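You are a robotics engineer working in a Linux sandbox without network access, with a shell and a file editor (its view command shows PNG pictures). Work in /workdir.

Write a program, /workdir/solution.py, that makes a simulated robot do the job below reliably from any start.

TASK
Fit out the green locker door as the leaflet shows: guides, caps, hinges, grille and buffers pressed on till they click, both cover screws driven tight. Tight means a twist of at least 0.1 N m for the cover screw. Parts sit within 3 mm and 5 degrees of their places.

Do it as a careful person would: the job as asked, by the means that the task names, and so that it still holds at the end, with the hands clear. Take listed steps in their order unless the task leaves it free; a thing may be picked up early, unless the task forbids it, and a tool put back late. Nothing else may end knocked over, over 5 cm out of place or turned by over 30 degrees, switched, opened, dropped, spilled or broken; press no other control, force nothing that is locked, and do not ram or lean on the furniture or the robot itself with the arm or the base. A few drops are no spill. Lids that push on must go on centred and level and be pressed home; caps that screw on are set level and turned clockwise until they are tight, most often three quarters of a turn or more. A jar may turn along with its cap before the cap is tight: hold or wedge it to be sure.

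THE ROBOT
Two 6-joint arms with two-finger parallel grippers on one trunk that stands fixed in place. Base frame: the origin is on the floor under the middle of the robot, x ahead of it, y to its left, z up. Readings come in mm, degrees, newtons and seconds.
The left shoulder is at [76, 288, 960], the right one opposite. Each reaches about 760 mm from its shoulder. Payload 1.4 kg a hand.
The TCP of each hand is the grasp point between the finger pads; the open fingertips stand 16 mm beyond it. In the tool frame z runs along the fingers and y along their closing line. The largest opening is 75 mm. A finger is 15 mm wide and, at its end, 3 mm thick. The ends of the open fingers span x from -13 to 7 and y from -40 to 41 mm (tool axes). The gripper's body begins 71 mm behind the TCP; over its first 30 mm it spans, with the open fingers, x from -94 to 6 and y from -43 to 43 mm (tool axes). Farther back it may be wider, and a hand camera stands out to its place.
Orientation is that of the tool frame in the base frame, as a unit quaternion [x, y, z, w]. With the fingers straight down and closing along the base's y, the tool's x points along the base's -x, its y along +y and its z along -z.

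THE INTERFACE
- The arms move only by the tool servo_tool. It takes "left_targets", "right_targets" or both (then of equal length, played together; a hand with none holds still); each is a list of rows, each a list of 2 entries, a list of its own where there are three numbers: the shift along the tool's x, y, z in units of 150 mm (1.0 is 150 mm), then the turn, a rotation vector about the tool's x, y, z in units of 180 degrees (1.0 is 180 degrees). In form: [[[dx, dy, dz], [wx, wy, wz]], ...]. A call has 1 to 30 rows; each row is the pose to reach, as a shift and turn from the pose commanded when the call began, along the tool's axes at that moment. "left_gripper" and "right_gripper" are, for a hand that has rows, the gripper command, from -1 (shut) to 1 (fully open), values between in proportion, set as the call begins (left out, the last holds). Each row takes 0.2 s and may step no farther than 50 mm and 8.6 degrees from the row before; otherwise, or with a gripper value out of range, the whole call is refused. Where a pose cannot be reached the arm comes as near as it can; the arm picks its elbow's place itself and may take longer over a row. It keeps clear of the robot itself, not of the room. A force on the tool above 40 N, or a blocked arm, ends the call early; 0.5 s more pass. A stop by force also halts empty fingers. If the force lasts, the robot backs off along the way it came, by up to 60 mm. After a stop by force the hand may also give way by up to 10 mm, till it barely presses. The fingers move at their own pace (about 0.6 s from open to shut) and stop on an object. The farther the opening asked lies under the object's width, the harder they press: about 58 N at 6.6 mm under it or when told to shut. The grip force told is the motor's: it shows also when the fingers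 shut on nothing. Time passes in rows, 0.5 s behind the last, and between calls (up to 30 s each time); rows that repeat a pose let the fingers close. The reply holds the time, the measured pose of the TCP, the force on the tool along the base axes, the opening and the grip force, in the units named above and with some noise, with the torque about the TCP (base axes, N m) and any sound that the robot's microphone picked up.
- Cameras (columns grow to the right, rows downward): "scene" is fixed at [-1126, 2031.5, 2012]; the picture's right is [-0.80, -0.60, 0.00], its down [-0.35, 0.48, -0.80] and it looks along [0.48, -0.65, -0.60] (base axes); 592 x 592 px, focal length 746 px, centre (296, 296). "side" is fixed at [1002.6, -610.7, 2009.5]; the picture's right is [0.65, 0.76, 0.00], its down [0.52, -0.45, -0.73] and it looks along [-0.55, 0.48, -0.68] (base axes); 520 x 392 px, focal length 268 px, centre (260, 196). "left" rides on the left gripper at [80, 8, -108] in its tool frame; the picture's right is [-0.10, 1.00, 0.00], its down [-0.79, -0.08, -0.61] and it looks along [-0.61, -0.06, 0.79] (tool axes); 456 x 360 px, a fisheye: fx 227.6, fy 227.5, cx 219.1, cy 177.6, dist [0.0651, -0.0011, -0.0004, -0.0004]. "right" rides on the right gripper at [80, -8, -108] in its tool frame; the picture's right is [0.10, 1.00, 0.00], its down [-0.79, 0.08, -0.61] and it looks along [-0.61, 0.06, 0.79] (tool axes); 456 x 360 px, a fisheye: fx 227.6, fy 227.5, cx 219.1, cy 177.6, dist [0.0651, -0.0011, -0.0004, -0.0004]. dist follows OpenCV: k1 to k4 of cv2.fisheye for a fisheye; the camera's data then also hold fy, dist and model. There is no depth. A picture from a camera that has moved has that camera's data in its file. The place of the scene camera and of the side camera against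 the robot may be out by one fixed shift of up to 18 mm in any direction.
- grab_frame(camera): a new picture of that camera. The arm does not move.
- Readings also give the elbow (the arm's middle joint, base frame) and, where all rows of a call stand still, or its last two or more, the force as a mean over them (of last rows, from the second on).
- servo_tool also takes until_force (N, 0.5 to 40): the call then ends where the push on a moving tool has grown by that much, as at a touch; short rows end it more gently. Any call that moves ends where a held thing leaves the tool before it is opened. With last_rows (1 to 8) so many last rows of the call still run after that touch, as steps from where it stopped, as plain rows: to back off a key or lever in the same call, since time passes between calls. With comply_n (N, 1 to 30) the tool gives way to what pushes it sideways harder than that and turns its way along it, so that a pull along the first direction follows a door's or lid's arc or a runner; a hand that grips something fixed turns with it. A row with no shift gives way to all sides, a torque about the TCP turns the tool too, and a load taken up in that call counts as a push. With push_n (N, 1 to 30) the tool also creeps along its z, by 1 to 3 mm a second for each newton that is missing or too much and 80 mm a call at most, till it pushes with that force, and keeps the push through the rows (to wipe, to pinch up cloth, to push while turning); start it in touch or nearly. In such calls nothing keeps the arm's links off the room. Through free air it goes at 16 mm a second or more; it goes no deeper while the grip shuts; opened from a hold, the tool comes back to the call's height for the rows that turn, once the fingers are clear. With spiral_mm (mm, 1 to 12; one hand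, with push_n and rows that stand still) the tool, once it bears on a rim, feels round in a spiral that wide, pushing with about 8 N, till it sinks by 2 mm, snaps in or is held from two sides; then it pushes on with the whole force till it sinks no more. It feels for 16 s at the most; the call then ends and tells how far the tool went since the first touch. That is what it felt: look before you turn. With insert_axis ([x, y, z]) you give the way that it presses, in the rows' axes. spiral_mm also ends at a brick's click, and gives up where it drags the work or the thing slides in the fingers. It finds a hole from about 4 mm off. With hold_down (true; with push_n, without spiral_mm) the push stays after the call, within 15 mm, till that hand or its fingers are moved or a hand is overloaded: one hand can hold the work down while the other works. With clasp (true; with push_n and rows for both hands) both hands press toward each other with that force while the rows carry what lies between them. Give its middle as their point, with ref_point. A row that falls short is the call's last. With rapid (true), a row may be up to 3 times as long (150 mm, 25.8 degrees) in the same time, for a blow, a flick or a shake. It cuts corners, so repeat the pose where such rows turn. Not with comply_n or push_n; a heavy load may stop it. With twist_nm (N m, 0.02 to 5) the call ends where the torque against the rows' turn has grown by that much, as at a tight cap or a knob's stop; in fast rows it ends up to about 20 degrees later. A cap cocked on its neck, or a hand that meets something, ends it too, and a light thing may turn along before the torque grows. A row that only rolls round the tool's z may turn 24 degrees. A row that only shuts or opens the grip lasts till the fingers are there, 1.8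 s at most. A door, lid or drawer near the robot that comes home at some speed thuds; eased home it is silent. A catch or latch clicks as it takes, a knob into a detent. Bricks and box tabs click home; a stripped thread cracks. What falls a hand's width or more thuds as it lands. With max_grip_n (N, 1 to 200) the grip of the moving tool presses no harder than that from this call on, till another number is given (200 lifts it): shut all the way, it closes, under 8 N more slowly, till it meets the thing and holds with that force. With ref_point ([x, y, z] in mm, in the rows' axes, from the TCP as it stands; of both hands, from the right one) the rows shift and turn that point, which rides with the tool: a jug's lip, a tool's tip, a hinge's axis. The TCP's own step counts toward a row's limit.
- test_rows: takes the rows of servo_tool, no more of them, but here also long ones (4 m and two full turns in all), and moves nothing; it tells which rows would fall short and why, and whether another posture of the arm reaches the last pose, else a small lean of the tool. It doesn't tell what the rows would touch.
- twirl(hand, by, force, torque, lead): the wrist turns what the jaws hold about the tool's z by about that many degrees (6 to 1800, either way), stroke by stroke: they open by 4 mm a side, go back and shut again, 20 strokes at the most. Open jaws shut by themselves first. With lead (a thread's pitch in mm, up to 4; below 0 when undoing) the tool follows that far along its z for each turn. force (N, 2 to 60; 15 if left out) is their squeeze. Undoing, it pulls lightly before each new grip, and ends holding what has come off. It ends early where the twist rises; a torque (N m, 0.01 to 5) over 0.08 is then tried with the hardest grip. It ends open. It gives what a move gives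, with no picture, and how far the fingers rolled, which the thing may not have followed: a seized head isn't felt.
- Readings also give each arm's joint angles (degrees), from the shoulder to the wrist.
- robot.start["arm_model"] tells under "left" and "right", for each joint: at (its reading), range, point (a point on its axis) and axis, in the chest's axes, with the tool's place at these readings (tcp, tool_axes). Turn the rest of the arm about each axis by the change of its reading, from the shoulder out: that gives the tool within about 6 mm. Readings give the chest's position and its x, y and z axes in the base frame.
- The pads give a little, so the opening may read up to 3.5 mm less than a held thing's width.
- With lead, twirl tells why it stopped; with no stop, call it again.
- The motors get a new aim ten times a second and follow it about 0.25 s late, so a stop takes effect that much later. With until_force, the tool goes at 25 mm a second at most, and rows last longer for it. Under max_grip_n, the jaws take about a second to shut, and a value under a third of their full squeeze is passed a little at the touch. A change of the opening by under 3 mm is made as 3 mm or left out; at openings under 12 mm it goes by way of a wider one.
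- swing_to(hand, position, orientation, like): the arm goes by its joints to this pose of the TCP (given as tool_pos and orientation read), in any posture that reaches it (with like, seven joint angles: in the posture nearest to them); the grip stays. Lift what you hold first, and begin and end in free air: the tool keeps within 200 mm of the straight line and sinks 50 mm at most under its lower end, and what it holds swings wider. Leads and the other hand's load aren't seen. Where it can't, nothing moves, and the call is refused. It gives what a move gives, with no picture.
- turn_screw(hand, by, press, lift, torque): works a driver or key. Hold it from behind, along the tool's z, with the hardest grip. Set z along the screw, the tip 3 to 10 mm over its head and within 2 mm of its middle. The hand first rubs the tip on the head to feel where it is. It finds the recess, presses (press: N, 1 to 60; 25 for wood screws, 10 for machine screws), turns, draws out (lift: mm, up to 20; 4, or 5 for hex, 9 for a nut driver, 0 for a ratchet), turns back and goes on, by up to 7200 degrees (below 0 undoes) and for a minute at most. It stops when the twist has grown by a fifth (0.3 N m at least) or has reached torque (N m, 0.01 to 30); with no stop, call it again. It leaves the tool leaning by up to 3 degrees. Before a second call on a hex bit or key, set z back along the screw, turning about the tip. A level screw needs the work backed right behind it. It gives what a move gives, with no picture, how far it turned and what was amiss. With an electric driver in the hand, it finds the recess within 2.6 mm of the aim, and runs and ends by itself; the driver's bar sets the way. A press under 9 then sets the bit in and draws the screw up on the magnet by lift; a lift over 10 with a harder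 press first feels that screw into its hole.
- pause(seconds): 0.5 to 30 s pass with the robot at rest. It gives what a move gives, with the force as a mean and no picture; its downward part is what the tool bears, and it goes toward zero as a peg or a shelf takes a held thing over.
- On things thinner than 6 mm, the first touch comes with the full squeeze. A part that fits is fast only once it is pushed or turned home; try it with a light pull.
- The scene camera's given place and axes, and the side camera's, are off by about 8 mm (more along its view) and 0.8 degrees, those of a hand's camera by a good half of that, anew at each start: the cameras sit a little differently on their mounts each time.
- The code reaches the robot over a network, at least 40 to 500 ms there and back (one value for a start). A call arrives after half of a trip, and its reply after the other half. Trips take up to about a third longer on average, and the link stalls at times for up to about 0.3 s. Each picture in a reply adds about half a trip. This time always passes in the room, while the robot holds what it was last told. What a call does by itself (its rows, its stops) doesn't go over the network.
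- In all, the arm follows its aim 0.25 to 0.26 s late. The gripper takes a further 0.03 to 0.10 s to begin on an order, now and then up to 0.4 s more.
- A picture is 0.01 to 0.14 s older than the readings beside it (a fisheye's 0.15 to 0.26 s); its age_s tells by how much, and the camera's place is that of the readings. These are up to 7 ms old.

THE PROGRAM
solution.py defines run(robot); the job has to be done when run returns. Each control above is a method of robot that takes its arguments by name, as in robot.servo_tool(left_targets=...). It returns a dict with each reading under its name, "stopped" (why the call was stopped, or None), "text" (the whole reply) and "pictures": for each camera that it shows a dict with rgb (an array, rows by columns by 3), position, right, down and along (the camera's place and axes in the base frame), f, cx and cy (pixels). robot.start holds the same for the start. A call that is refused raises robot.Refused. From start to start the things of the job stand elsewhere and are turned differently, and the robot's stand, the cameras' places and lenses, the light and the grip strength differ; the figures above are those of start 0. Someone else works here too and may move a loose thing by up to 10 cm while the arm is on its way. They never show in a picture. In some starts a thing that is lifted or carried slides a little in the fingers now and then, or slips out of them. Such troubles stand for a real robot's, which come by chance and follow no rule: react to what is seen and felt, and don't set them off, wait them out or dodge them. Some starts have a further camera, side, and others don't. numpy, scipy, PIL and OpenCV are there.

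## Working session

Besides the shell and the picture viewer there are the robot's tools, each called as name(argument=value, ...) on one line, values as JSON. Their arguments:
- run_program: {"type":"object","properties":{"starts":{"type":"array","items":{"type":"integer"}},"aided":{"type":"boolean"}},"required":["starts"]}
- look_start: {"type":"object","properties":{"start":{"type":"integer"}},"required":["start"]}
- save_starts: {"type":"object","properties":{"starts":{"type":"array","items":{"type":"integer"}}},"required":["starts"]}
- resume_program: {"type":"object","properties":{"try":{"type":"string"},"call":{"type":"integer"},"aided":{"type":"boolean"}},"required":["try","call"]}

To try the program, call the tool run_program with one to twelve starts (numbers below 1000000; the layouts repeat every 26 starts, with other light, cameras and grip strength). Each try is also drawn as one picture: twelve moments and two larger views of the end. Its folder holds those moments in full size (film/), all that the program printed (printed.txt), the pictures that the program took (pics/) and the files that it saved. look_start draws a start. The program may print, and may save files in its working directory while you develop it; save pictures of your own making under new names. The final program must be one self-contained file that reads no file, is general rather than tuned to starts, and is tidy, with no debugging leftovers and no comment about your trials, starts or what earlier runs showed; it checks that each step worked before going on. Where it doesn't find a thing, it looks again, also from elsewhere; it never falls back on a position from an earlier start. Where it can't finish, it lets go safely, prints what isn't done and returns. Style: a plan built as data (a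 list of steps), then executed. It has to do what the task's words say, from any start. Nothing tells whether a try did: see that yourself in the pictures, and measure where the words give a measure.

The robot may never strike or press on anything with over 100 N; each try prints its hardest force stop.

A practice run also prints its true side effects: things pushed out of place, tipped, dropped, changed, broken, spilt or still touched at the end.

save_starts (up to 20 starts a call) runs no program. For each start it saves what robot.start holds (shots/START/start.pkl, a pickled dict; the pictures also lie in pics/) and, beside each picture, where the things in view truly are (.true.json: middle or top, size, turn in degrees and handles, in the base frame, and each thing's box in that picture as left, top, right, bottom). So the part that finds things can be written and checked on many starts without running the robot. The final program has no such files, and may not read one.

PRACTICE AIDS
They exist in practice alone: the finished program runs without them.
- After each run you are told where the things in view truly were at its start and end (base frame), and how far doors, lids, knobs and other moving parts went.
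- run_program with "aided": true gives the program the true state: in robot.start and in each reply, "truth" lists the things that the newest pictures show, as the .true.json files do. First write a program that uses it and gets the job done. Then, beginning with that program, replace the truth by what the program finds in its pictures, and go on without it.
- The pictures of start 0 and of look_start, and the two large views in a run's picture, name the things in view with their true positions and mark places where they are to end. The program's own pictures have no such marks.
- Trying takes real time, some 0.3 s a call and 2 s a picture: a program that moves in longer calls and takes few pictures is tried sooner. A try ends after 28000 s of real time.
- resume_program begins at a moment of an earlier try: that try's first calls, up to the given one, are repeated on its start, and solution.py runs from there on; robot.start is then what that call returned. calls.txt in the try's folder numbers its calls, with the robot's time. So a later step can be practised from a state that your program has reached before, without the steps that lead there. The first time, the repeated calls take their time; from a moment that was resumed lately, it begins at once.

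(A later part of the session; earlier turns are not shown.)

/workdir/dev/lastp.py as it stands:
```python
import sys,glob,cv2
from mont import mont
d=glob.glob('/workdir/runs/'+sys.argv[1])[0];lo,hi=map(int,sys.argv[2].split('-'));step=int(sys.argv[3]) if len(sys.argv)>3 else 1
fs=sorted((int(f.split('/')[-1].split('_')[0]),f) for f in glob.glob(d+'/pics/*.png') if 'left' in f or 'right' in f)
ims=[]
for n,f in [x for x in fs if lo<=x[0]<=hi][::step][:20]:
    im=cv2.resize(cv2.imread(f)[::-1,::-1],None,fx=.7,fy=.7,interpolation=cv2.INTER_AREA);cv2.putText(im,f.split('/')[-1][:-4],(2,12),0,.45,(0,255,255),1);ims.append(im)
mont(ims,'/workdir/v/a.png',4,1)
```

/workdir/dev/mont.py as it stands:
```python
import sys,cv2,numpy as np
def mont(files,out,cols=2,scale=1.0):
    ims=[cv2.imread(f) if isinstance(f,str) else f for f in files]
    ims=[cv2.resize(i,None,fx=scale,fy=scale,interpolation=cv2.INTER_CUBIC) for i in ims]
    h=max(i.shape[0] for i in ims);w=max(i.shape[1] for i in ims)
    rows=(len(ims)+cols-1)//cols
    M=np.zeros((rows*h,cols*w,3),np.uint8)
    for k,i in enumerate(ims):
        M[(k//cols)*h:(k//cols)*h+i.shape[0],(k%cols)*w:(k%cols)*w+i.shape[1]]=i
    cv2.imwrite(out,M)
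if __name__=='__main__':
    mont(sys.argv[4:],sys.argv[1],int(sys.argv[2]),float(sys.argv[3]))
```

View /workdir/v/w.png

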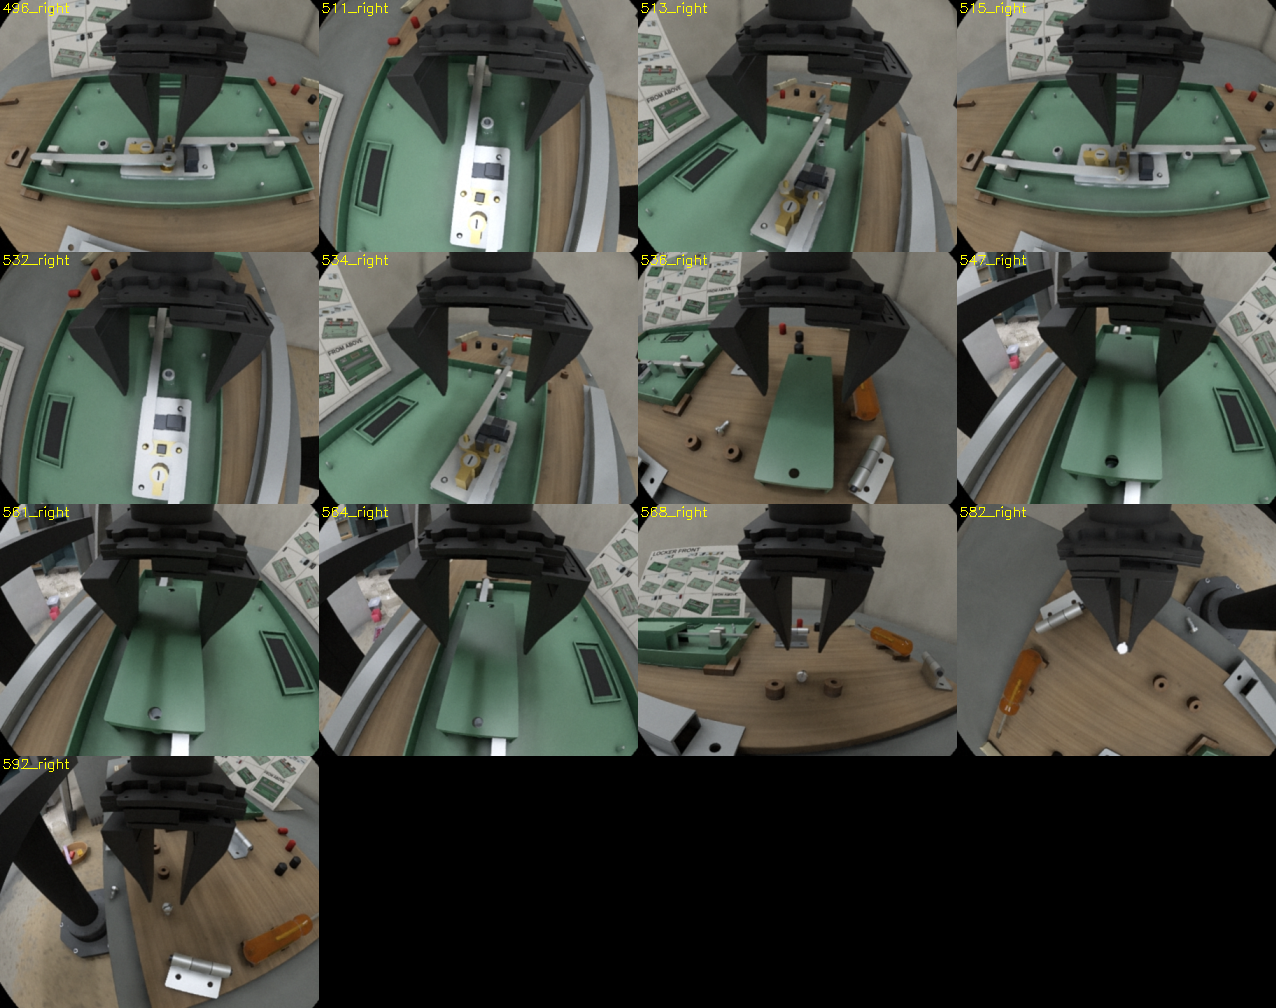

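View /workdir/v/a.png

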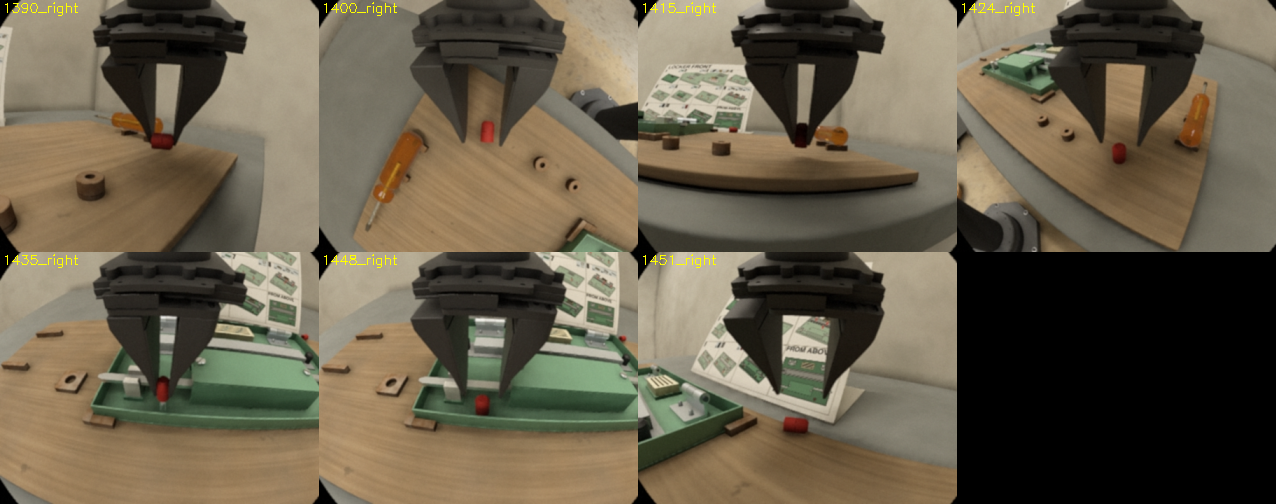

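run_program(starts=[274,275,276,277,278,279,280])

```text
start 274: the program ran to its end; ended at 3503 s after 1536 calls; force stops 0; side effects: none; picture: runs/055_start274/film.png
truly, at the start (base frame, mm): lock case middle [636.0, 211.0, 757.0], turned 57.0 degrees; latch follower middle [479.0, 307.0, 766.0], turned -102.0 degrees; profile barrel middle [336.0, 159.0, 765.0], turned -80.0 degrees; dead bolt middle [642.0, 104.0, 764.0], turned 171.0 degrees; flat latch rod middle [540.0, 225.0, 766.0], turned 0.0 degrees; flat latch rod middle [540.0, 275.0, 766.0], turned 0.0 degrees; green lock cover middle [391.0, -525.0, 768.0], turned -93.0 degrees; door stiffener middle [373.0, -120.0, 760.0], turned -90.0 degrees; rod guide middle [395.0, 232.0, 760.0], turned -156.0 degrees; push cap middle [668.0, -331.0, 761.0], turned 175.0 degrees; door buffer middle [627.0, -356.0, 759.0], turned 92.0 degrees; clip-on hinge middle [459.0, -398.0, 765.0], turned -174.0 degrees; cover screw middle [354.0, -391.0, 756.0], turned -71.0 degrees; rod guide middle [533.0, 328.0, 753.0], turned 62.0 degrees; push cap middle [553.0, -413.0, 761.0], turned -88.0 degrees; door buffer middle [665.0, -412.0, 759.0], turned 21.0 degrees
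truly, at the end (base frame, mm): lock case middle [481.0, -120.0, 760.0], turned -91.0 degrees; flat latch rod middle [496.0, -204.0, 771.0], turned -90.0 degrees; flat latch rod middle [466.0, -35.0, 771.0], turned 90.0 degrees; green lock cover middle [481.0, -119.0, 772.0], turned 89.0 degrees; door stiffener middle [558.0, -120.0, 763.0], turned 90.0 degrees; rod guide middle [496.0, -255.0, 768.0], turned 90.0 degrees; push cap middle [558.0, -262.0, 767.0], turned -114.0 degrees; door buffer middle [444.0, -17.0, 766.0], turned 121.0 degrees; clip-on hinge middle [615.0, -12.0, 768.0], turned -90.0 degrees; cover screw middle [481.0, -188.0, 783.0], turned -174.0 degrees; rod guide middle [466.0, 15.0, 768.0], turned 90.0 degrees; push cap middle [558.0, 22.0, 767.0], turned -151.0 degrees; door buffer middle [444.0, -223.0, 766.0], turned -160.0 degrees; clip-on hinge middle [615.0, -228.0, 768.0], turned -90.0 degrees; vent grille middle [612.0, -120.0, 763.0], turned 90.0 degrees; amber screwdriver middle [518.0, -522.0, 772.0], turned 0.0 degrees

start 275: the program ran to its end; ended at 2898 s after 1377 calls; force stops 0; side effects: none; picture: runs/055_start275/film.png
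truly, at the start (base frame, mm): lock case middle [345.0, 175.0, 757.0], turned -90.0 degrees; latch follower middle [414.0, 184.0, 766.0], turned 1.0 degrees; profile barrel middle [466.0, 215.0, 765.0], turned -134.0 degrees; dead bolt middle [549.0, 207.0, 764.0], turned 53.0 degrees; flat latch rod middle [490.0, 275.0, 766.0], turned 0.0 degrees; flat latch rod middle [490.0, 325.0, 766.0], turned 0.0 degrees; green lock cover middle [309.0, -421.0, 768.0], turned 65.0 degrees; door stiffener middle [323.0, -70.0, 760.0], turned -90.0 degrees; rod guide middle [367.0, 288.0, 760.0], turned -59.0 degrees; push cap middle [530.0, -292.0, 761.0], turned -90.0 degrees; door buffer middle [590.0, -303.0, 759.0], turned 78.0 degrees; clip-on hinge middle [646.0, -430.0, 753.0], turned 106.0 degrees; cover screw middle [490.0, -391.0, 756.0], turned -12.0 degrees; rod guide middle [293.0, 181.0, 760.0], turned 173.0 degrees; push cap middle [619.0, -286.0, 761.0], turned -94.0 degrees; clip-on hinge middle [465.0, -315.0, 765.0], turned -90.0 degrees
truly, at the end (base frame, mm): lock case middle [431.0, -69.0, 760.0], turned -91.0 degrees; flat latch rod middle [446.0, -154.0, 771.0], turned -90.0 degrees; flat latch rod middle [416.0, 16.0, 771.0], turned 90.0 degrees; green lock cover middle [431.0, -69.0, 772.0], turned -91.0 degrees; door stiffener middle [508.0, -70.0, 763.0], turned -90.0 degrees; rod guide middle [416.0, 65.0, 768.0], turned 90.0 degrees; push cap middle [508.0, -212.0, 767.0], turned 57.0 degrees; door buffer middle [394.0, -173.0, 766.0], turned 121.0 degrees; clip-on hinge middle [565.0, -178.0, 768.0], turned -91.0 degrees; cover screw middle [431.0, -138.0, 783.0], turned 173.0 degrees; rod guide middle [446.0, -205.0, 768.0], turned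 -89.0 degrees; push cap middle [508.0, 72.0, 767.0], turned 12.0 degrees; door buffer middle [394.0, 33.0, 766.0], turned 54.0 degrees; clip-on hinge middle [565.0, 38.0, 768.0], turned -90.0 degrees; vent grille middle [562.0, -70.0, 763.0], turned 90.0 degrees; amber screwdriver middle [468.0, -472.0, 772.0], turned 0.0 degrees

start 276: the program ran to its end; ended at 2818 s after 1432 calls; force stops 0; side effects: none; picture: runs/055_start276/film.png
truly, at the start (base frame, mm): lock case middle [329.0, 312.0, 757.0], turned 44.0 degrees; latch follower middle [476.0, 251.0, 766.0], turned 114.0 degrees; profile barrel middle [275.0, 131.0, 753.0], turned -85.0 degrees; dead bolt middle [643.0, 272.0, 747.0], turned -173.0 degrees; flat latch rod middle [490.0, 325.0, 766.0], turned 0.0 degrees; flat latch rod middle [490.0, 375.0, 766.0], turned 0.0 degrees; green lock cover middle [390.0, -355.0, 768.0], turned 0.0 degrees; door stiffener middle [323.0, -20.0, 760.0], turned -90.0 degrees; rod guide middle [365.0, 191.0, 760.0], turned -19.0 degrees; push cap middle [617.0, -230.0, 761.0], turned -118.0 degrees; door buffer middle [584.0, -298.0, 759.0], turned 86.0 degrees; clip-on hinge middle [289.0, -222.0, 765.0], turned -94.0 degrees; cover screw middle [362.0, -263.0, 756.0], turned -156.0 degrees; rod guide middle [557.0, 419.0, 754.0], turned 59.0 degrees; push cap middle [530.0, -292.0, 761.0], turned -90.0 degrees; door buffer middle [635.0, -290.0, 751.0], turned 1.0 degrees
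truly, at the end (base frame, mm): lock case middle [430.0, -20.0, 760.0], turned -90.0 degrees; flat latch rod middle [416.0, 65.0, 771.0], turned 90.0 degrees; flat latch rod middle [446.0, -105.0, 771.0], turned -90.0 degrees; green lock cover middle [430.0, -21.0, 772.0], turned 90.0 degrees; door stiffener middle [508.0, -20.0, 763.0], turned -90.0 degrees; rod guide middle [416.0, 115.0, 768.0], turned -89.0 degrees; push cap middle [508.0, -162.0, 767.0], turned -42.0 degrees; door buffer middle [394.0, 83.0, 766.0], turned 41.0 degrees; clip-on hinge middle [565.0, 88.0, 768.0], turned -89.0 degrees; cover screw middle [431.0, 48.0, 783.0], turned 129.0 degrees; rod guide middle [446.0, -155.0, 768.0], turned 90.0 degrees; push cap middle [508.0, 122.0, 767.0], turned 153.0 degrees; door buffer middle [394.0, -123.0, 766.0], turned 38.0 degrees; clip-on hinge middle [565.0, -128.0, 768.0], turned -89.0 degrees; vent grille middle [562.0, -20.0, 763.0], turned 90.0 degrees; amber screwdriver middle [468.0, -422.0, 772.0], turned 0.0 degrees

start 277: the program ran to its end; ended at 2834 s after 1424 calls; force stops 0; side effects: none; picture: runs/055_start277/film.png
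truly, at the start (base frame, mm): lock case middle [345.0, 175.0, 757.0], turned -90.0 degrees; latch follower middle [276.0, 22.0, 754.0], turned 179.0 degrees; profile barrel middle [453.0, 165.0, 765.0], turned 173.0 degrees; dead bolt middle [530.0, 166.0, 764.0], turned -27.0 degrees; flat latch rod middle [490.0, 275.0, 766.0], turned 0.0 degrees; flat latch rod middle [490.0, 325.0, 766.0], turned 0.0 degrees; green lock cover middle [323.0, -453.0, 768.0], turned 95.0 degrees; door stiffener middle [323.0, -70.0, 760.0], turned -90.0 degrees; rod guide middle [483.0, 239.0, 760.0], turned 33.0 degrees; push cap middle [646.0, -235.0, 748.0], turned 87.0 degrees; door buffer middle [561.0, -265.0, 759.0], turned -27.0 degrees; clip-on hinge middle [490.0, -300.0, 765.0], turned -142.0 degrees; cover screw middle [336.0, -268.0, 756.0], turned 156.0 degrees; rod guide middle [365.0, 274.0, 760.0], turned -75.0 degrees; push cap middle [521.0, -380.0, 761.0], turned 48.0 degrees; door buffer middle [592.0, -358.0, 759.0], turned -112.0 degrees
truly, at the end (base frame, mm): lock case middle [431.0, -69.0, 760.0], turned -91.0 degrees; flat latch rod middle [416.0, 15.0, 771.0], turned 90.0 degrees; flat latch rod middle [446.0, -154.0, 771.0], turned -90.0 degrees; green lock cover middle [431.0, -70.0, 772.0], turned -91.0 degrees; door stiffener middle [508.0, -70.0, 763.0], turned -90.0 degrees; rod guide middle [416.0, 66.0, 768.0], turned -90.0 degrees; push cap middle [508.0, -211.0, 767.0], turned -125.0 degrees; door buffer middle [394.0, 34.0, 766.0], turned -102.0 degrees; clip-on hinge middle [565.0, 39.0, 768.0], turned -90.0 degrees; cover screw middle [431.0, -137.0, 783.0], turned 62.0 degrees; rod guide middle [446.0, -204.0, 768.0], turned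 90.0 degrees; push cap middle [508.0, 73.0, 767.0], turned 30.0 degrees; door buffer middle [394.0, -172.0, 766.0], turned -164.0 degrees; clip-on hinge middle [565.0, -177.0, 768.0], turned -89.0 degrees; vent grille middle [562.0, -69.0, 763.0], turned -90.0 degrees; amber screwdriver middle [468.0, -472.0, 772.0], turned 0.0 degrees

start 278: the program ran to its end; ended at 3049 s after 1532 calls; force stops 0; side effects: none; picture: runs/055_start278/film.png
truly, at the start (base frame, mm): lock case middle [388.0, 216.0, 757.0], turned -122.0 degrees; latch follower middle [388.0, 124.0, 766.0], turned 99.0 degrees; profile barrel middle [321.0, -9.0, 753.0], turned -17.0 degrees; dead bolt middle [651.0, 135.0, 764.0], turned 104.0 degrees; flat latch rod middle [540.0, 275.0, 766.0], turned 0.0 degrees; flat latch rod middle [540.0, 325.0, 766.0], turned 0.0 degrees; green lock cover middle [379.0, -469.0, 768.0], turned 94.0 degrees; door stiffener middle [373.0, -70.0, 760.0], turned -90.0 degrees; rod guide middle [337.0, 112.0, 760.0], turned 158.0 degrees; push cap middle [588.0, -357.0, 761.0], turned 121.0 degrees; door buffer middle [652.0, -297.0, 759.0], turned 156.0 degrees; clip-on hinge middle [437.0, -280.0, 765.0], turned -163.0 degrees; cover screw middle [477.0, -427.0, 756.0], turned -172.0 degrees; rod guide middle [516.0, 174.0, 760.0], turned 1.0 degrees; push cap middle [627.0, -347.0, 761.0], turned -101.0 degrees; door buffer middle [684.0, -348.0, 752.0], turned -3.0 degrees
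truly, at the end (base frame, mm): lock case middle [480.0, -70.0, 760.0], turned -90.0 degrees; flat latch rod middle [466.0, 16.0, 771.0], turned 90.0 degrees; flat latch rod middle [496.0, -156.0, 771.0], turned -90.0 degrees; green lock cover middle [479.0, -70.0, 772.0], turned -90.0 degrees; door stiffener middle [558.0, -70.0, 763.0], turned -90.0 degrees; rod guide middle [466.0, 65.0, 768.0], turned 91.0 degrees; push cap middle [558.0, 72.0, 767.0], turned -163.0 degrees; door buffer middle [444.0, 33.0, 766.0], turned -77.0 degrees; clip-on hinge middle [615.0, 38.0, 768.0], turned -90.0 degrees; cover screw middle [481.0, -138.0, 783.0], turned 148.0 degrees; rod guide middle [496.0, -205.0, 768.0], turned 90.0 degrees; push cap middle [558.0, -212.0, 767.0], turned -9.0 degrees; door buffer middle [444.0, -173.0, 766.0], turned -161.0 degrees; clip-on hinge middle [615.0, -178.0, 768.0], turned -90.0 degrees; vent grille middle [612.0, -70.0, 763.0], turned 90.0 degrees; amber screwdriver middle [518.0, -472.0, 772.0], turned 0.0 degrees

start 279: the program ran to its end; ended at 3186 s after 1811 calls; force stops 2, the hardest at 40 N; side effects: none; picture: runs/055_start279/film.png
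truly, at the start (base frame, mm): lock case middle [450.0, 149.0, 757.0], turned 177.0 degrees; latch follower middle [369.0, 230.0, 754.0], turned 154.0 degrees; profile barrel middle [597.0, 184.0, 765.0], turned -74.0 degrees; dead bolt middle [652.0, 215.0, 764.0], turned 102.0 degrees; flat latch rod middle [590.0, 275.0, 766.0], turned 0.0 degrees; flat latch rod middle [590.0, 325.0, 766.0], turned 0.0 degrees; green lock cover middle [439.0, -473.0, 768.0], turned 94.0 degrees; door stiffener middle [423.0, -70.0, 760.0], turned -90.0 degrees; rod guide middle [367.0, 78.0, 748.0], turned 136.0 degrees; push cap middle [605.0, -281.0, 761.0], turned 80.0 degrees; clip-on hinge middle [392.0, -303.0, 765.0], turned 7.0 degrees; cover screw middle [445.0, -258.0, 756.0], turned 58.0 degrees; rod guide middle [442.0, 301.0, 760.0], turned 130.0 degrees; push cap middle [643.0, -308.0, 761.0], turned -146.0 degrees; clip-on hinge middle [532.0, -386.0, 765.0], turned 33.0 degrees; cover screw middle [379.0, -273.0, 744.0], turned -177.0 degrees
truly, at the end (base frame, mm): lock case middle [530.0, -71.0, 760.0], turned -90.0 degrees; flat latch rod middle [545.0, -156.0, 771.0], turned -90.0 degrees; flat latch rod middle [515.0, 15.0, 771.0], turned 90.0 degrees; green lock cover middle [529.0, -71.0, 772.0], turned -90.0 degrees; door stiffener middle [607.0, -70.0, 763.0], turned -90.0 degrees; rod guide middle [545.0, -206.0, 768.0], turned 90.0 degrees; push cap middle [608.0, 71.0, 767.0], turned -50.0 degrees; door buffer middle [493.0, -174.0, 766.0], turned 51.0 degrees; clip-on hinge middle [665.0, 37.0, 768.0], turned -90.0 degrees; cover screw middle [530.0, -3.0, 783.0], turned 10.0 degrees; rod guide middle [515.0, 64.0, 768.0], turned 90.0 degrees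; push cap middle [607.0, -213.0, 767.0], turned -65.0 degrees; door buffer middle [493.0, 32.0, 766.0], turned -126.0 degrees; clip-on hinge middle [665.0, -179.0, 768.0], turned -90.0 degrees; cover screw middle [530.0, -139.0, 783.0], turned 80.0 degrees; vent grille middle [661.0, -71.0, 763.0], turned 90.0 degrees

start 280: the program ran to its end; ended at 2752 s after 1418 calls; force stops 1, the hardest at 40 N; side effects: none; picture: runs/055_start280/film.png
truly, at the start (base frame, mm): lock case middle [395.0, 275.0, 757.0], turned -90.0 degrees; latch follower middle [366.0, 372.0, 766.0], turned 57.0 degrees; profile barrel middle [318.0, 296.0, 747.0], turned 72.0 degrees; dead bolt middle [601.0, 296.0, 764.0], turned 84.0 degrees; flat latch rod middle [540.0, 375.0, 766.0], turned 0.0 degrees; flat latch rod middle [540.0, 425.0, 766.0], turned 0.0 degrees; green lock cover middle [440.0, -305.0, 768.0], turned 0.0 degrees; door stiffener middle [373.0, 30.0, 760.0], turned -90.0 degrees; rod guide middle [490.0, 329.0, 760.0], turned -60.0 degrees; clip-on hinge middle [377.0, -166.0, 765.0], turned 25.0 degrees; cover screw middle [389.0, -225.0, 756.0], turned -52.0 degrees; rod guide middle [529.0, 230.0, 760.0], turned -70.0 degrees; push cap middle [730.0, -270.0, 748.0], turned -80.0 degrees; door buffer middle [555.0, -223.0, 759.0], turned -46.0 degrees; clip-on hinge middle [515.0, -215.0, 765.0], turned -90.0 degrees; cover screw middle [326.0, -217.0, 744.0], turned 11.0 degrees
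truly, at the end (base frame, mm): lock case middle [481.0, 30.0, 760.0], turned -91.0 degrees; flat latch rod middle [466.0, 114.0, 771.0], turned 90.0 degrees; flat latch rod middle [496.0, -56.0, 771.0], turned -90.0 degrees; green lock cover middle [480.0, 29.0, 772.0], turned 89.0 degrees; door stiffener middle [558.0, 29.0, 763.0], turned -90.0 degrees; rod guide middle [466.0, 165.0, 768.0], turned 91.0 degrees; push cap middle [558.0, 172.0, 767.0], turned 26.0 degrees; door buffer middle [444.0, 133.0, 766.0], turned -25.0 degrees; clip-on hinge middle [615.0, 138.0, 768.0], turned -90.0 degrees; rod guide middle [496.0, -105.0, 768.0], turned -91.0 degrees; push cap middle [558.0, -112.0, 767.0], turned 141.0 degrees; door buffer middle [444.0, -73.0, 766.0], turned -106.0 degrees; clip-on hinge middle [615.0, -78.0, 768.0], turned -90.0 degrees; cover screw middle [481.0, -38.0, 783.0], turned -135.0 degrees; vent grille middle [612.0, 30.0, 763.0], turned 90.0 degrees; amber screwdriver middle [518.0, -372.0, 772.0], turned 0.0 degrees
```

```bash
cd /workdir/dev; wc -c ../runs/055_*/printed.txt | tail -1; cmp ../solution.py /tmp/final_a.py && cmp ../solution.py ../runs/055_start280/solution.py && echo same; python endw.py 055; cp ../v/a.png ../v/w.png; python endv.py 055
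```

```text
0 total
same
```

View /workdir/v/w.png

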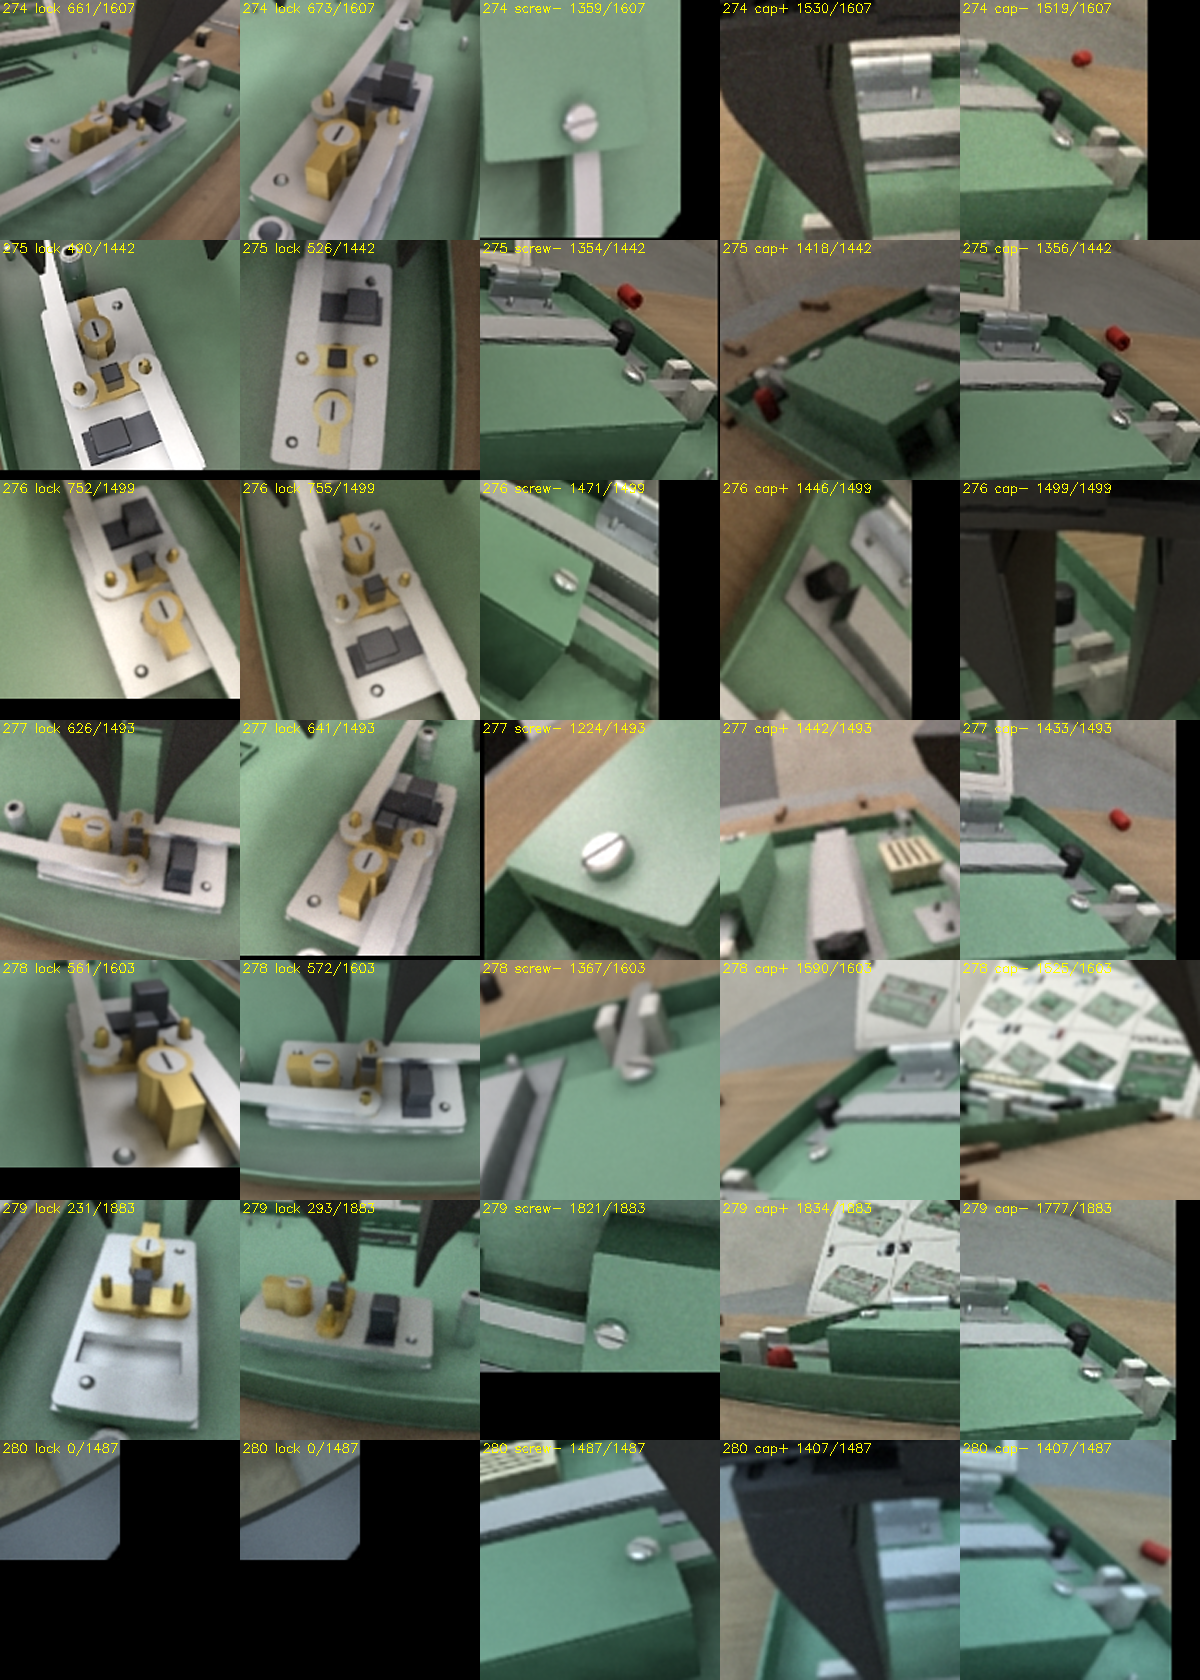

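View /workdir/v/a.png

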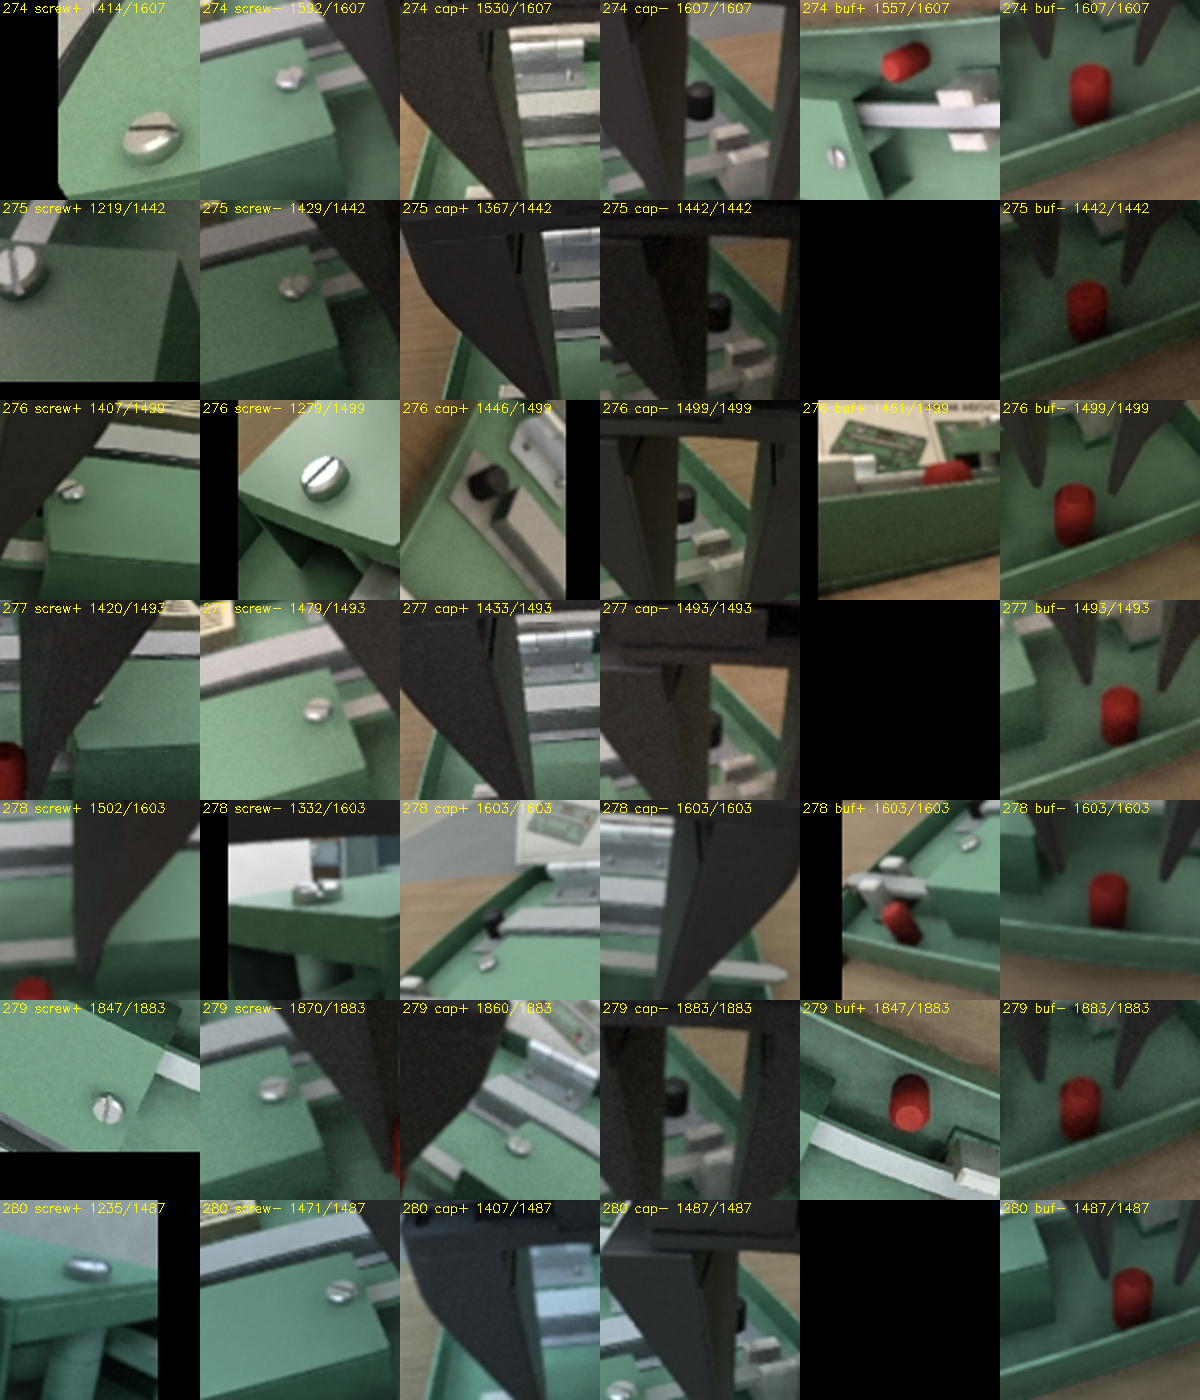

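```bash
cd /workdir/dev; for r in 054_start273 055_start279 055_start280; do awk '{$1="";$2="";print}' ../runs/$r/calls.txt | sort | uniq -c; done; python lastp.py 055_start280 440-640 | tail -1; cp ../v/a.png ../v/w.png; python lastp.py 055_start277 1150-1400 3
```

```text
    176   s grab_frame
   1213   s servo_tool
    239   s grab_frame
   1572   s servo_tool
    177   s grab_frame
   1241   s servo_tool
```

View /workdir/v/w.png

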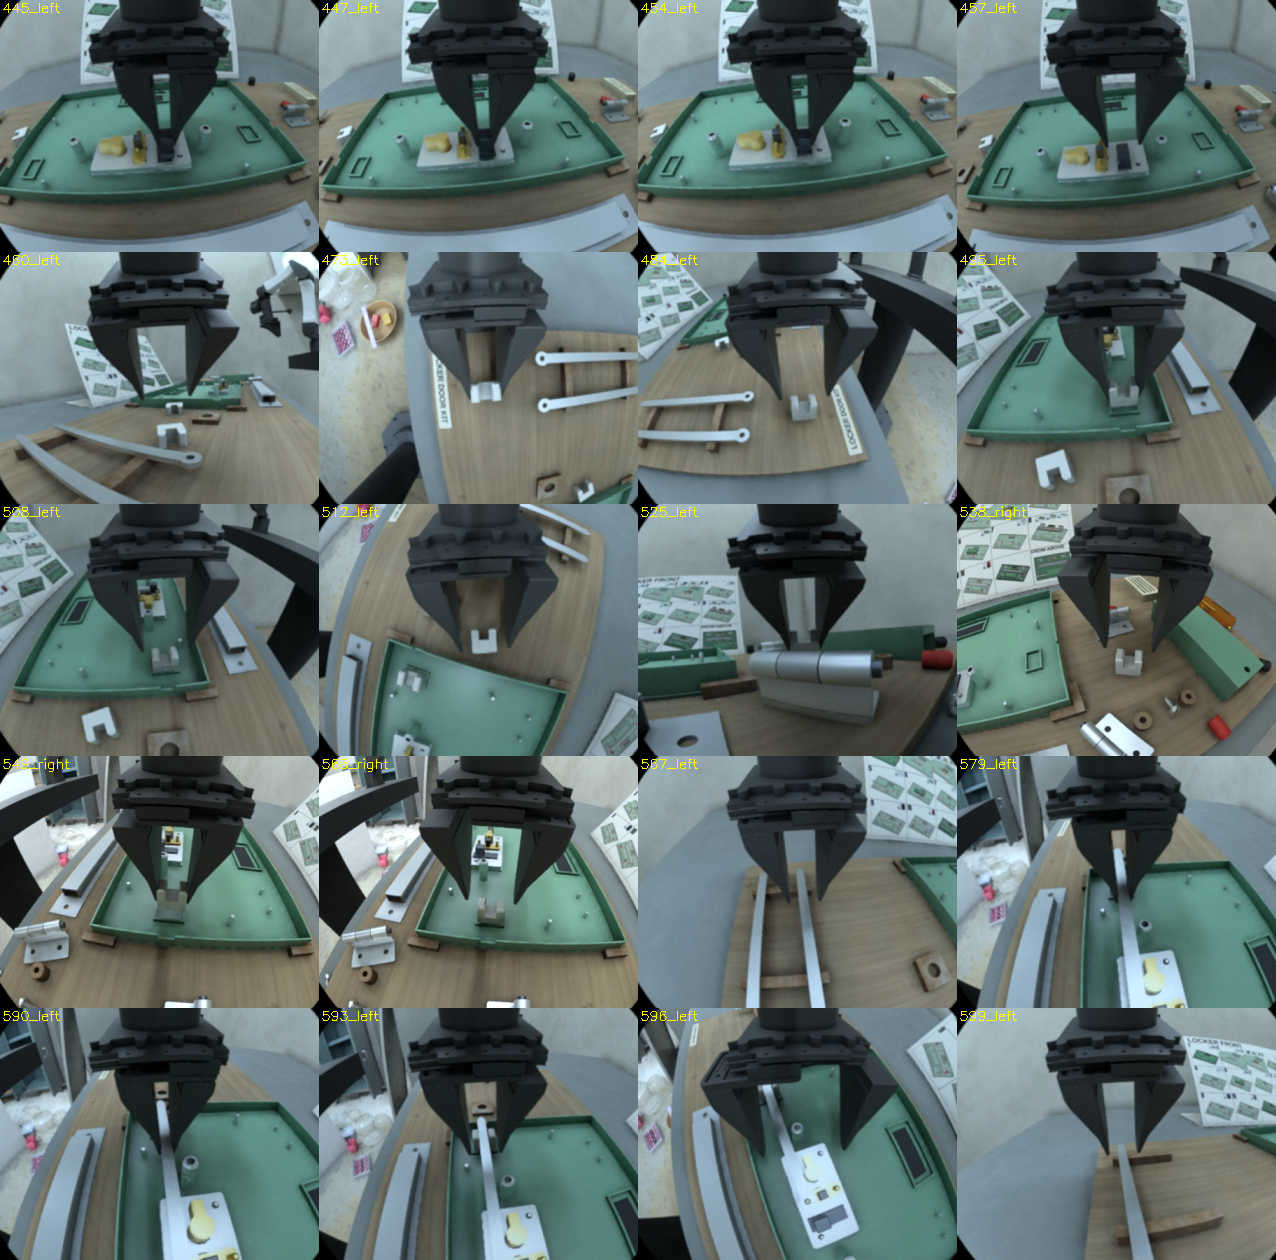

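View /workdir/v/a.png

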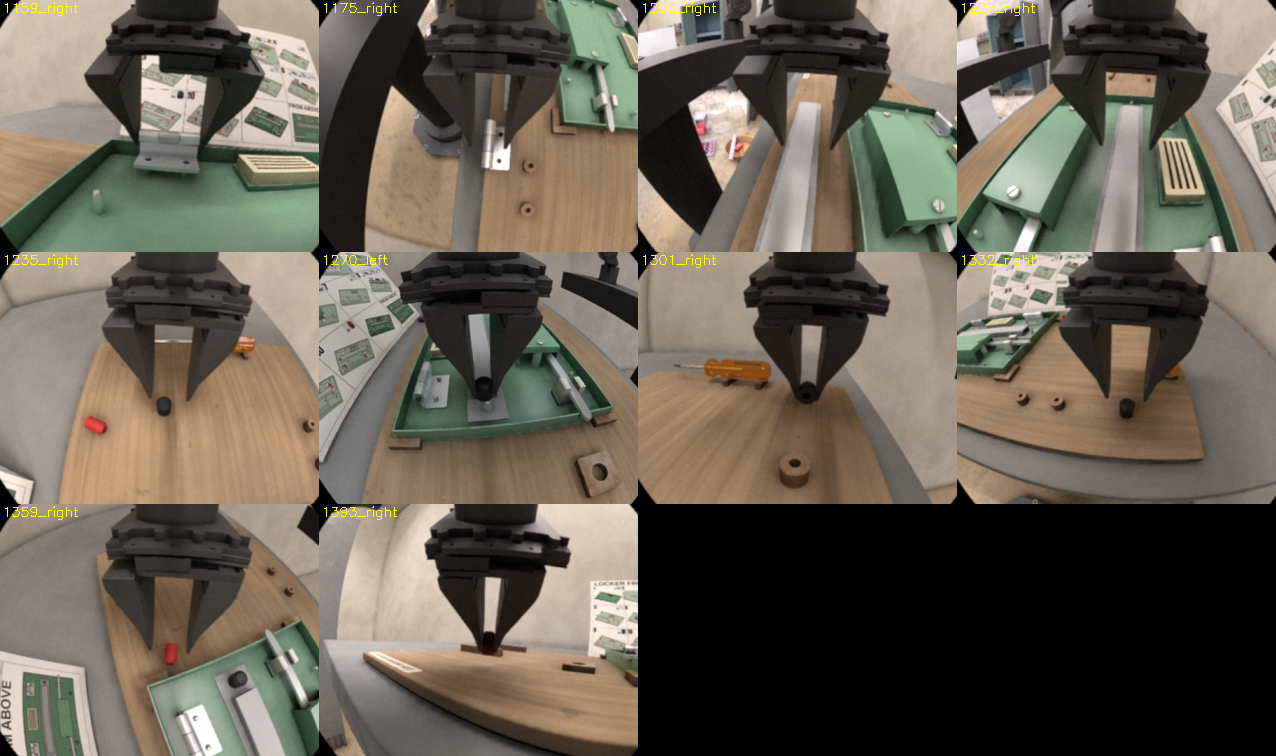

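```bash
cd /workdir/dev; python - <<'E'
import cv2,glob
from mont import mont
ims=[]
for n,(x,y) in [('579_left',(300,300)),('593_left',(215,305)),('596_left',(215,245)),('457_left',(185,225))]:
    im=cv2.imread(f'/workdir/runs/055_start280/pics/{n}.png')[::-1,::-1];im=cv2.copyMakeBorder(im,60,60,60,60,0)
    ims.append(cv2.resize(im[y:y+120,x:x+120],None,fx=2.6,fy=2.6,interpolation=cv2.INTER_CUBIC))
mont(ims,'/workdir/v/w.png',4,1)
E
ls ../runs/055_start280/pics | grep png | sort -n | head -70 | tr '\n' ' '; python lastp.py 055_start280 190-430
```

```text
000_left.png 000_right.png 000_scene.png 000_side.png 003_left.png 006_left.png 009_left.png 012_left.png 015_left.png 017_left.png 020_left.png 022_left.png 025_left.png 027_left.png 030_left.png 032_left.png 035_left.png 037_left.png 040_left.png 044_right.png 046_right.png 049_right.png 052_right.png 055_right.png 057_right.png 060_right.png 062_right.png 065_right.png 067_right.png 070_right.png 072_right.png 075_right.png 077_right.png 080_right.png 083_right.png 085_right.png 088_right.png 091_right.png 095_right.png 111_right.png 113_right.png 115_right.png 118_right.png 135_right.png 151_right.png 164_right.png 167_right.png 169_right.png 173_right.png 183_right.png 185_right.png 187_right.png 189_right.png 202_right.png 214_left.png 224_left.png 238_left.png 241_left.png 244_left.png 255_left.png 267_left.png 270_left.png 272_left.png 276_left.png 279_left.png 281_left.png 283_left.png 297_left.png 306_left.png 319_left.png 
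```

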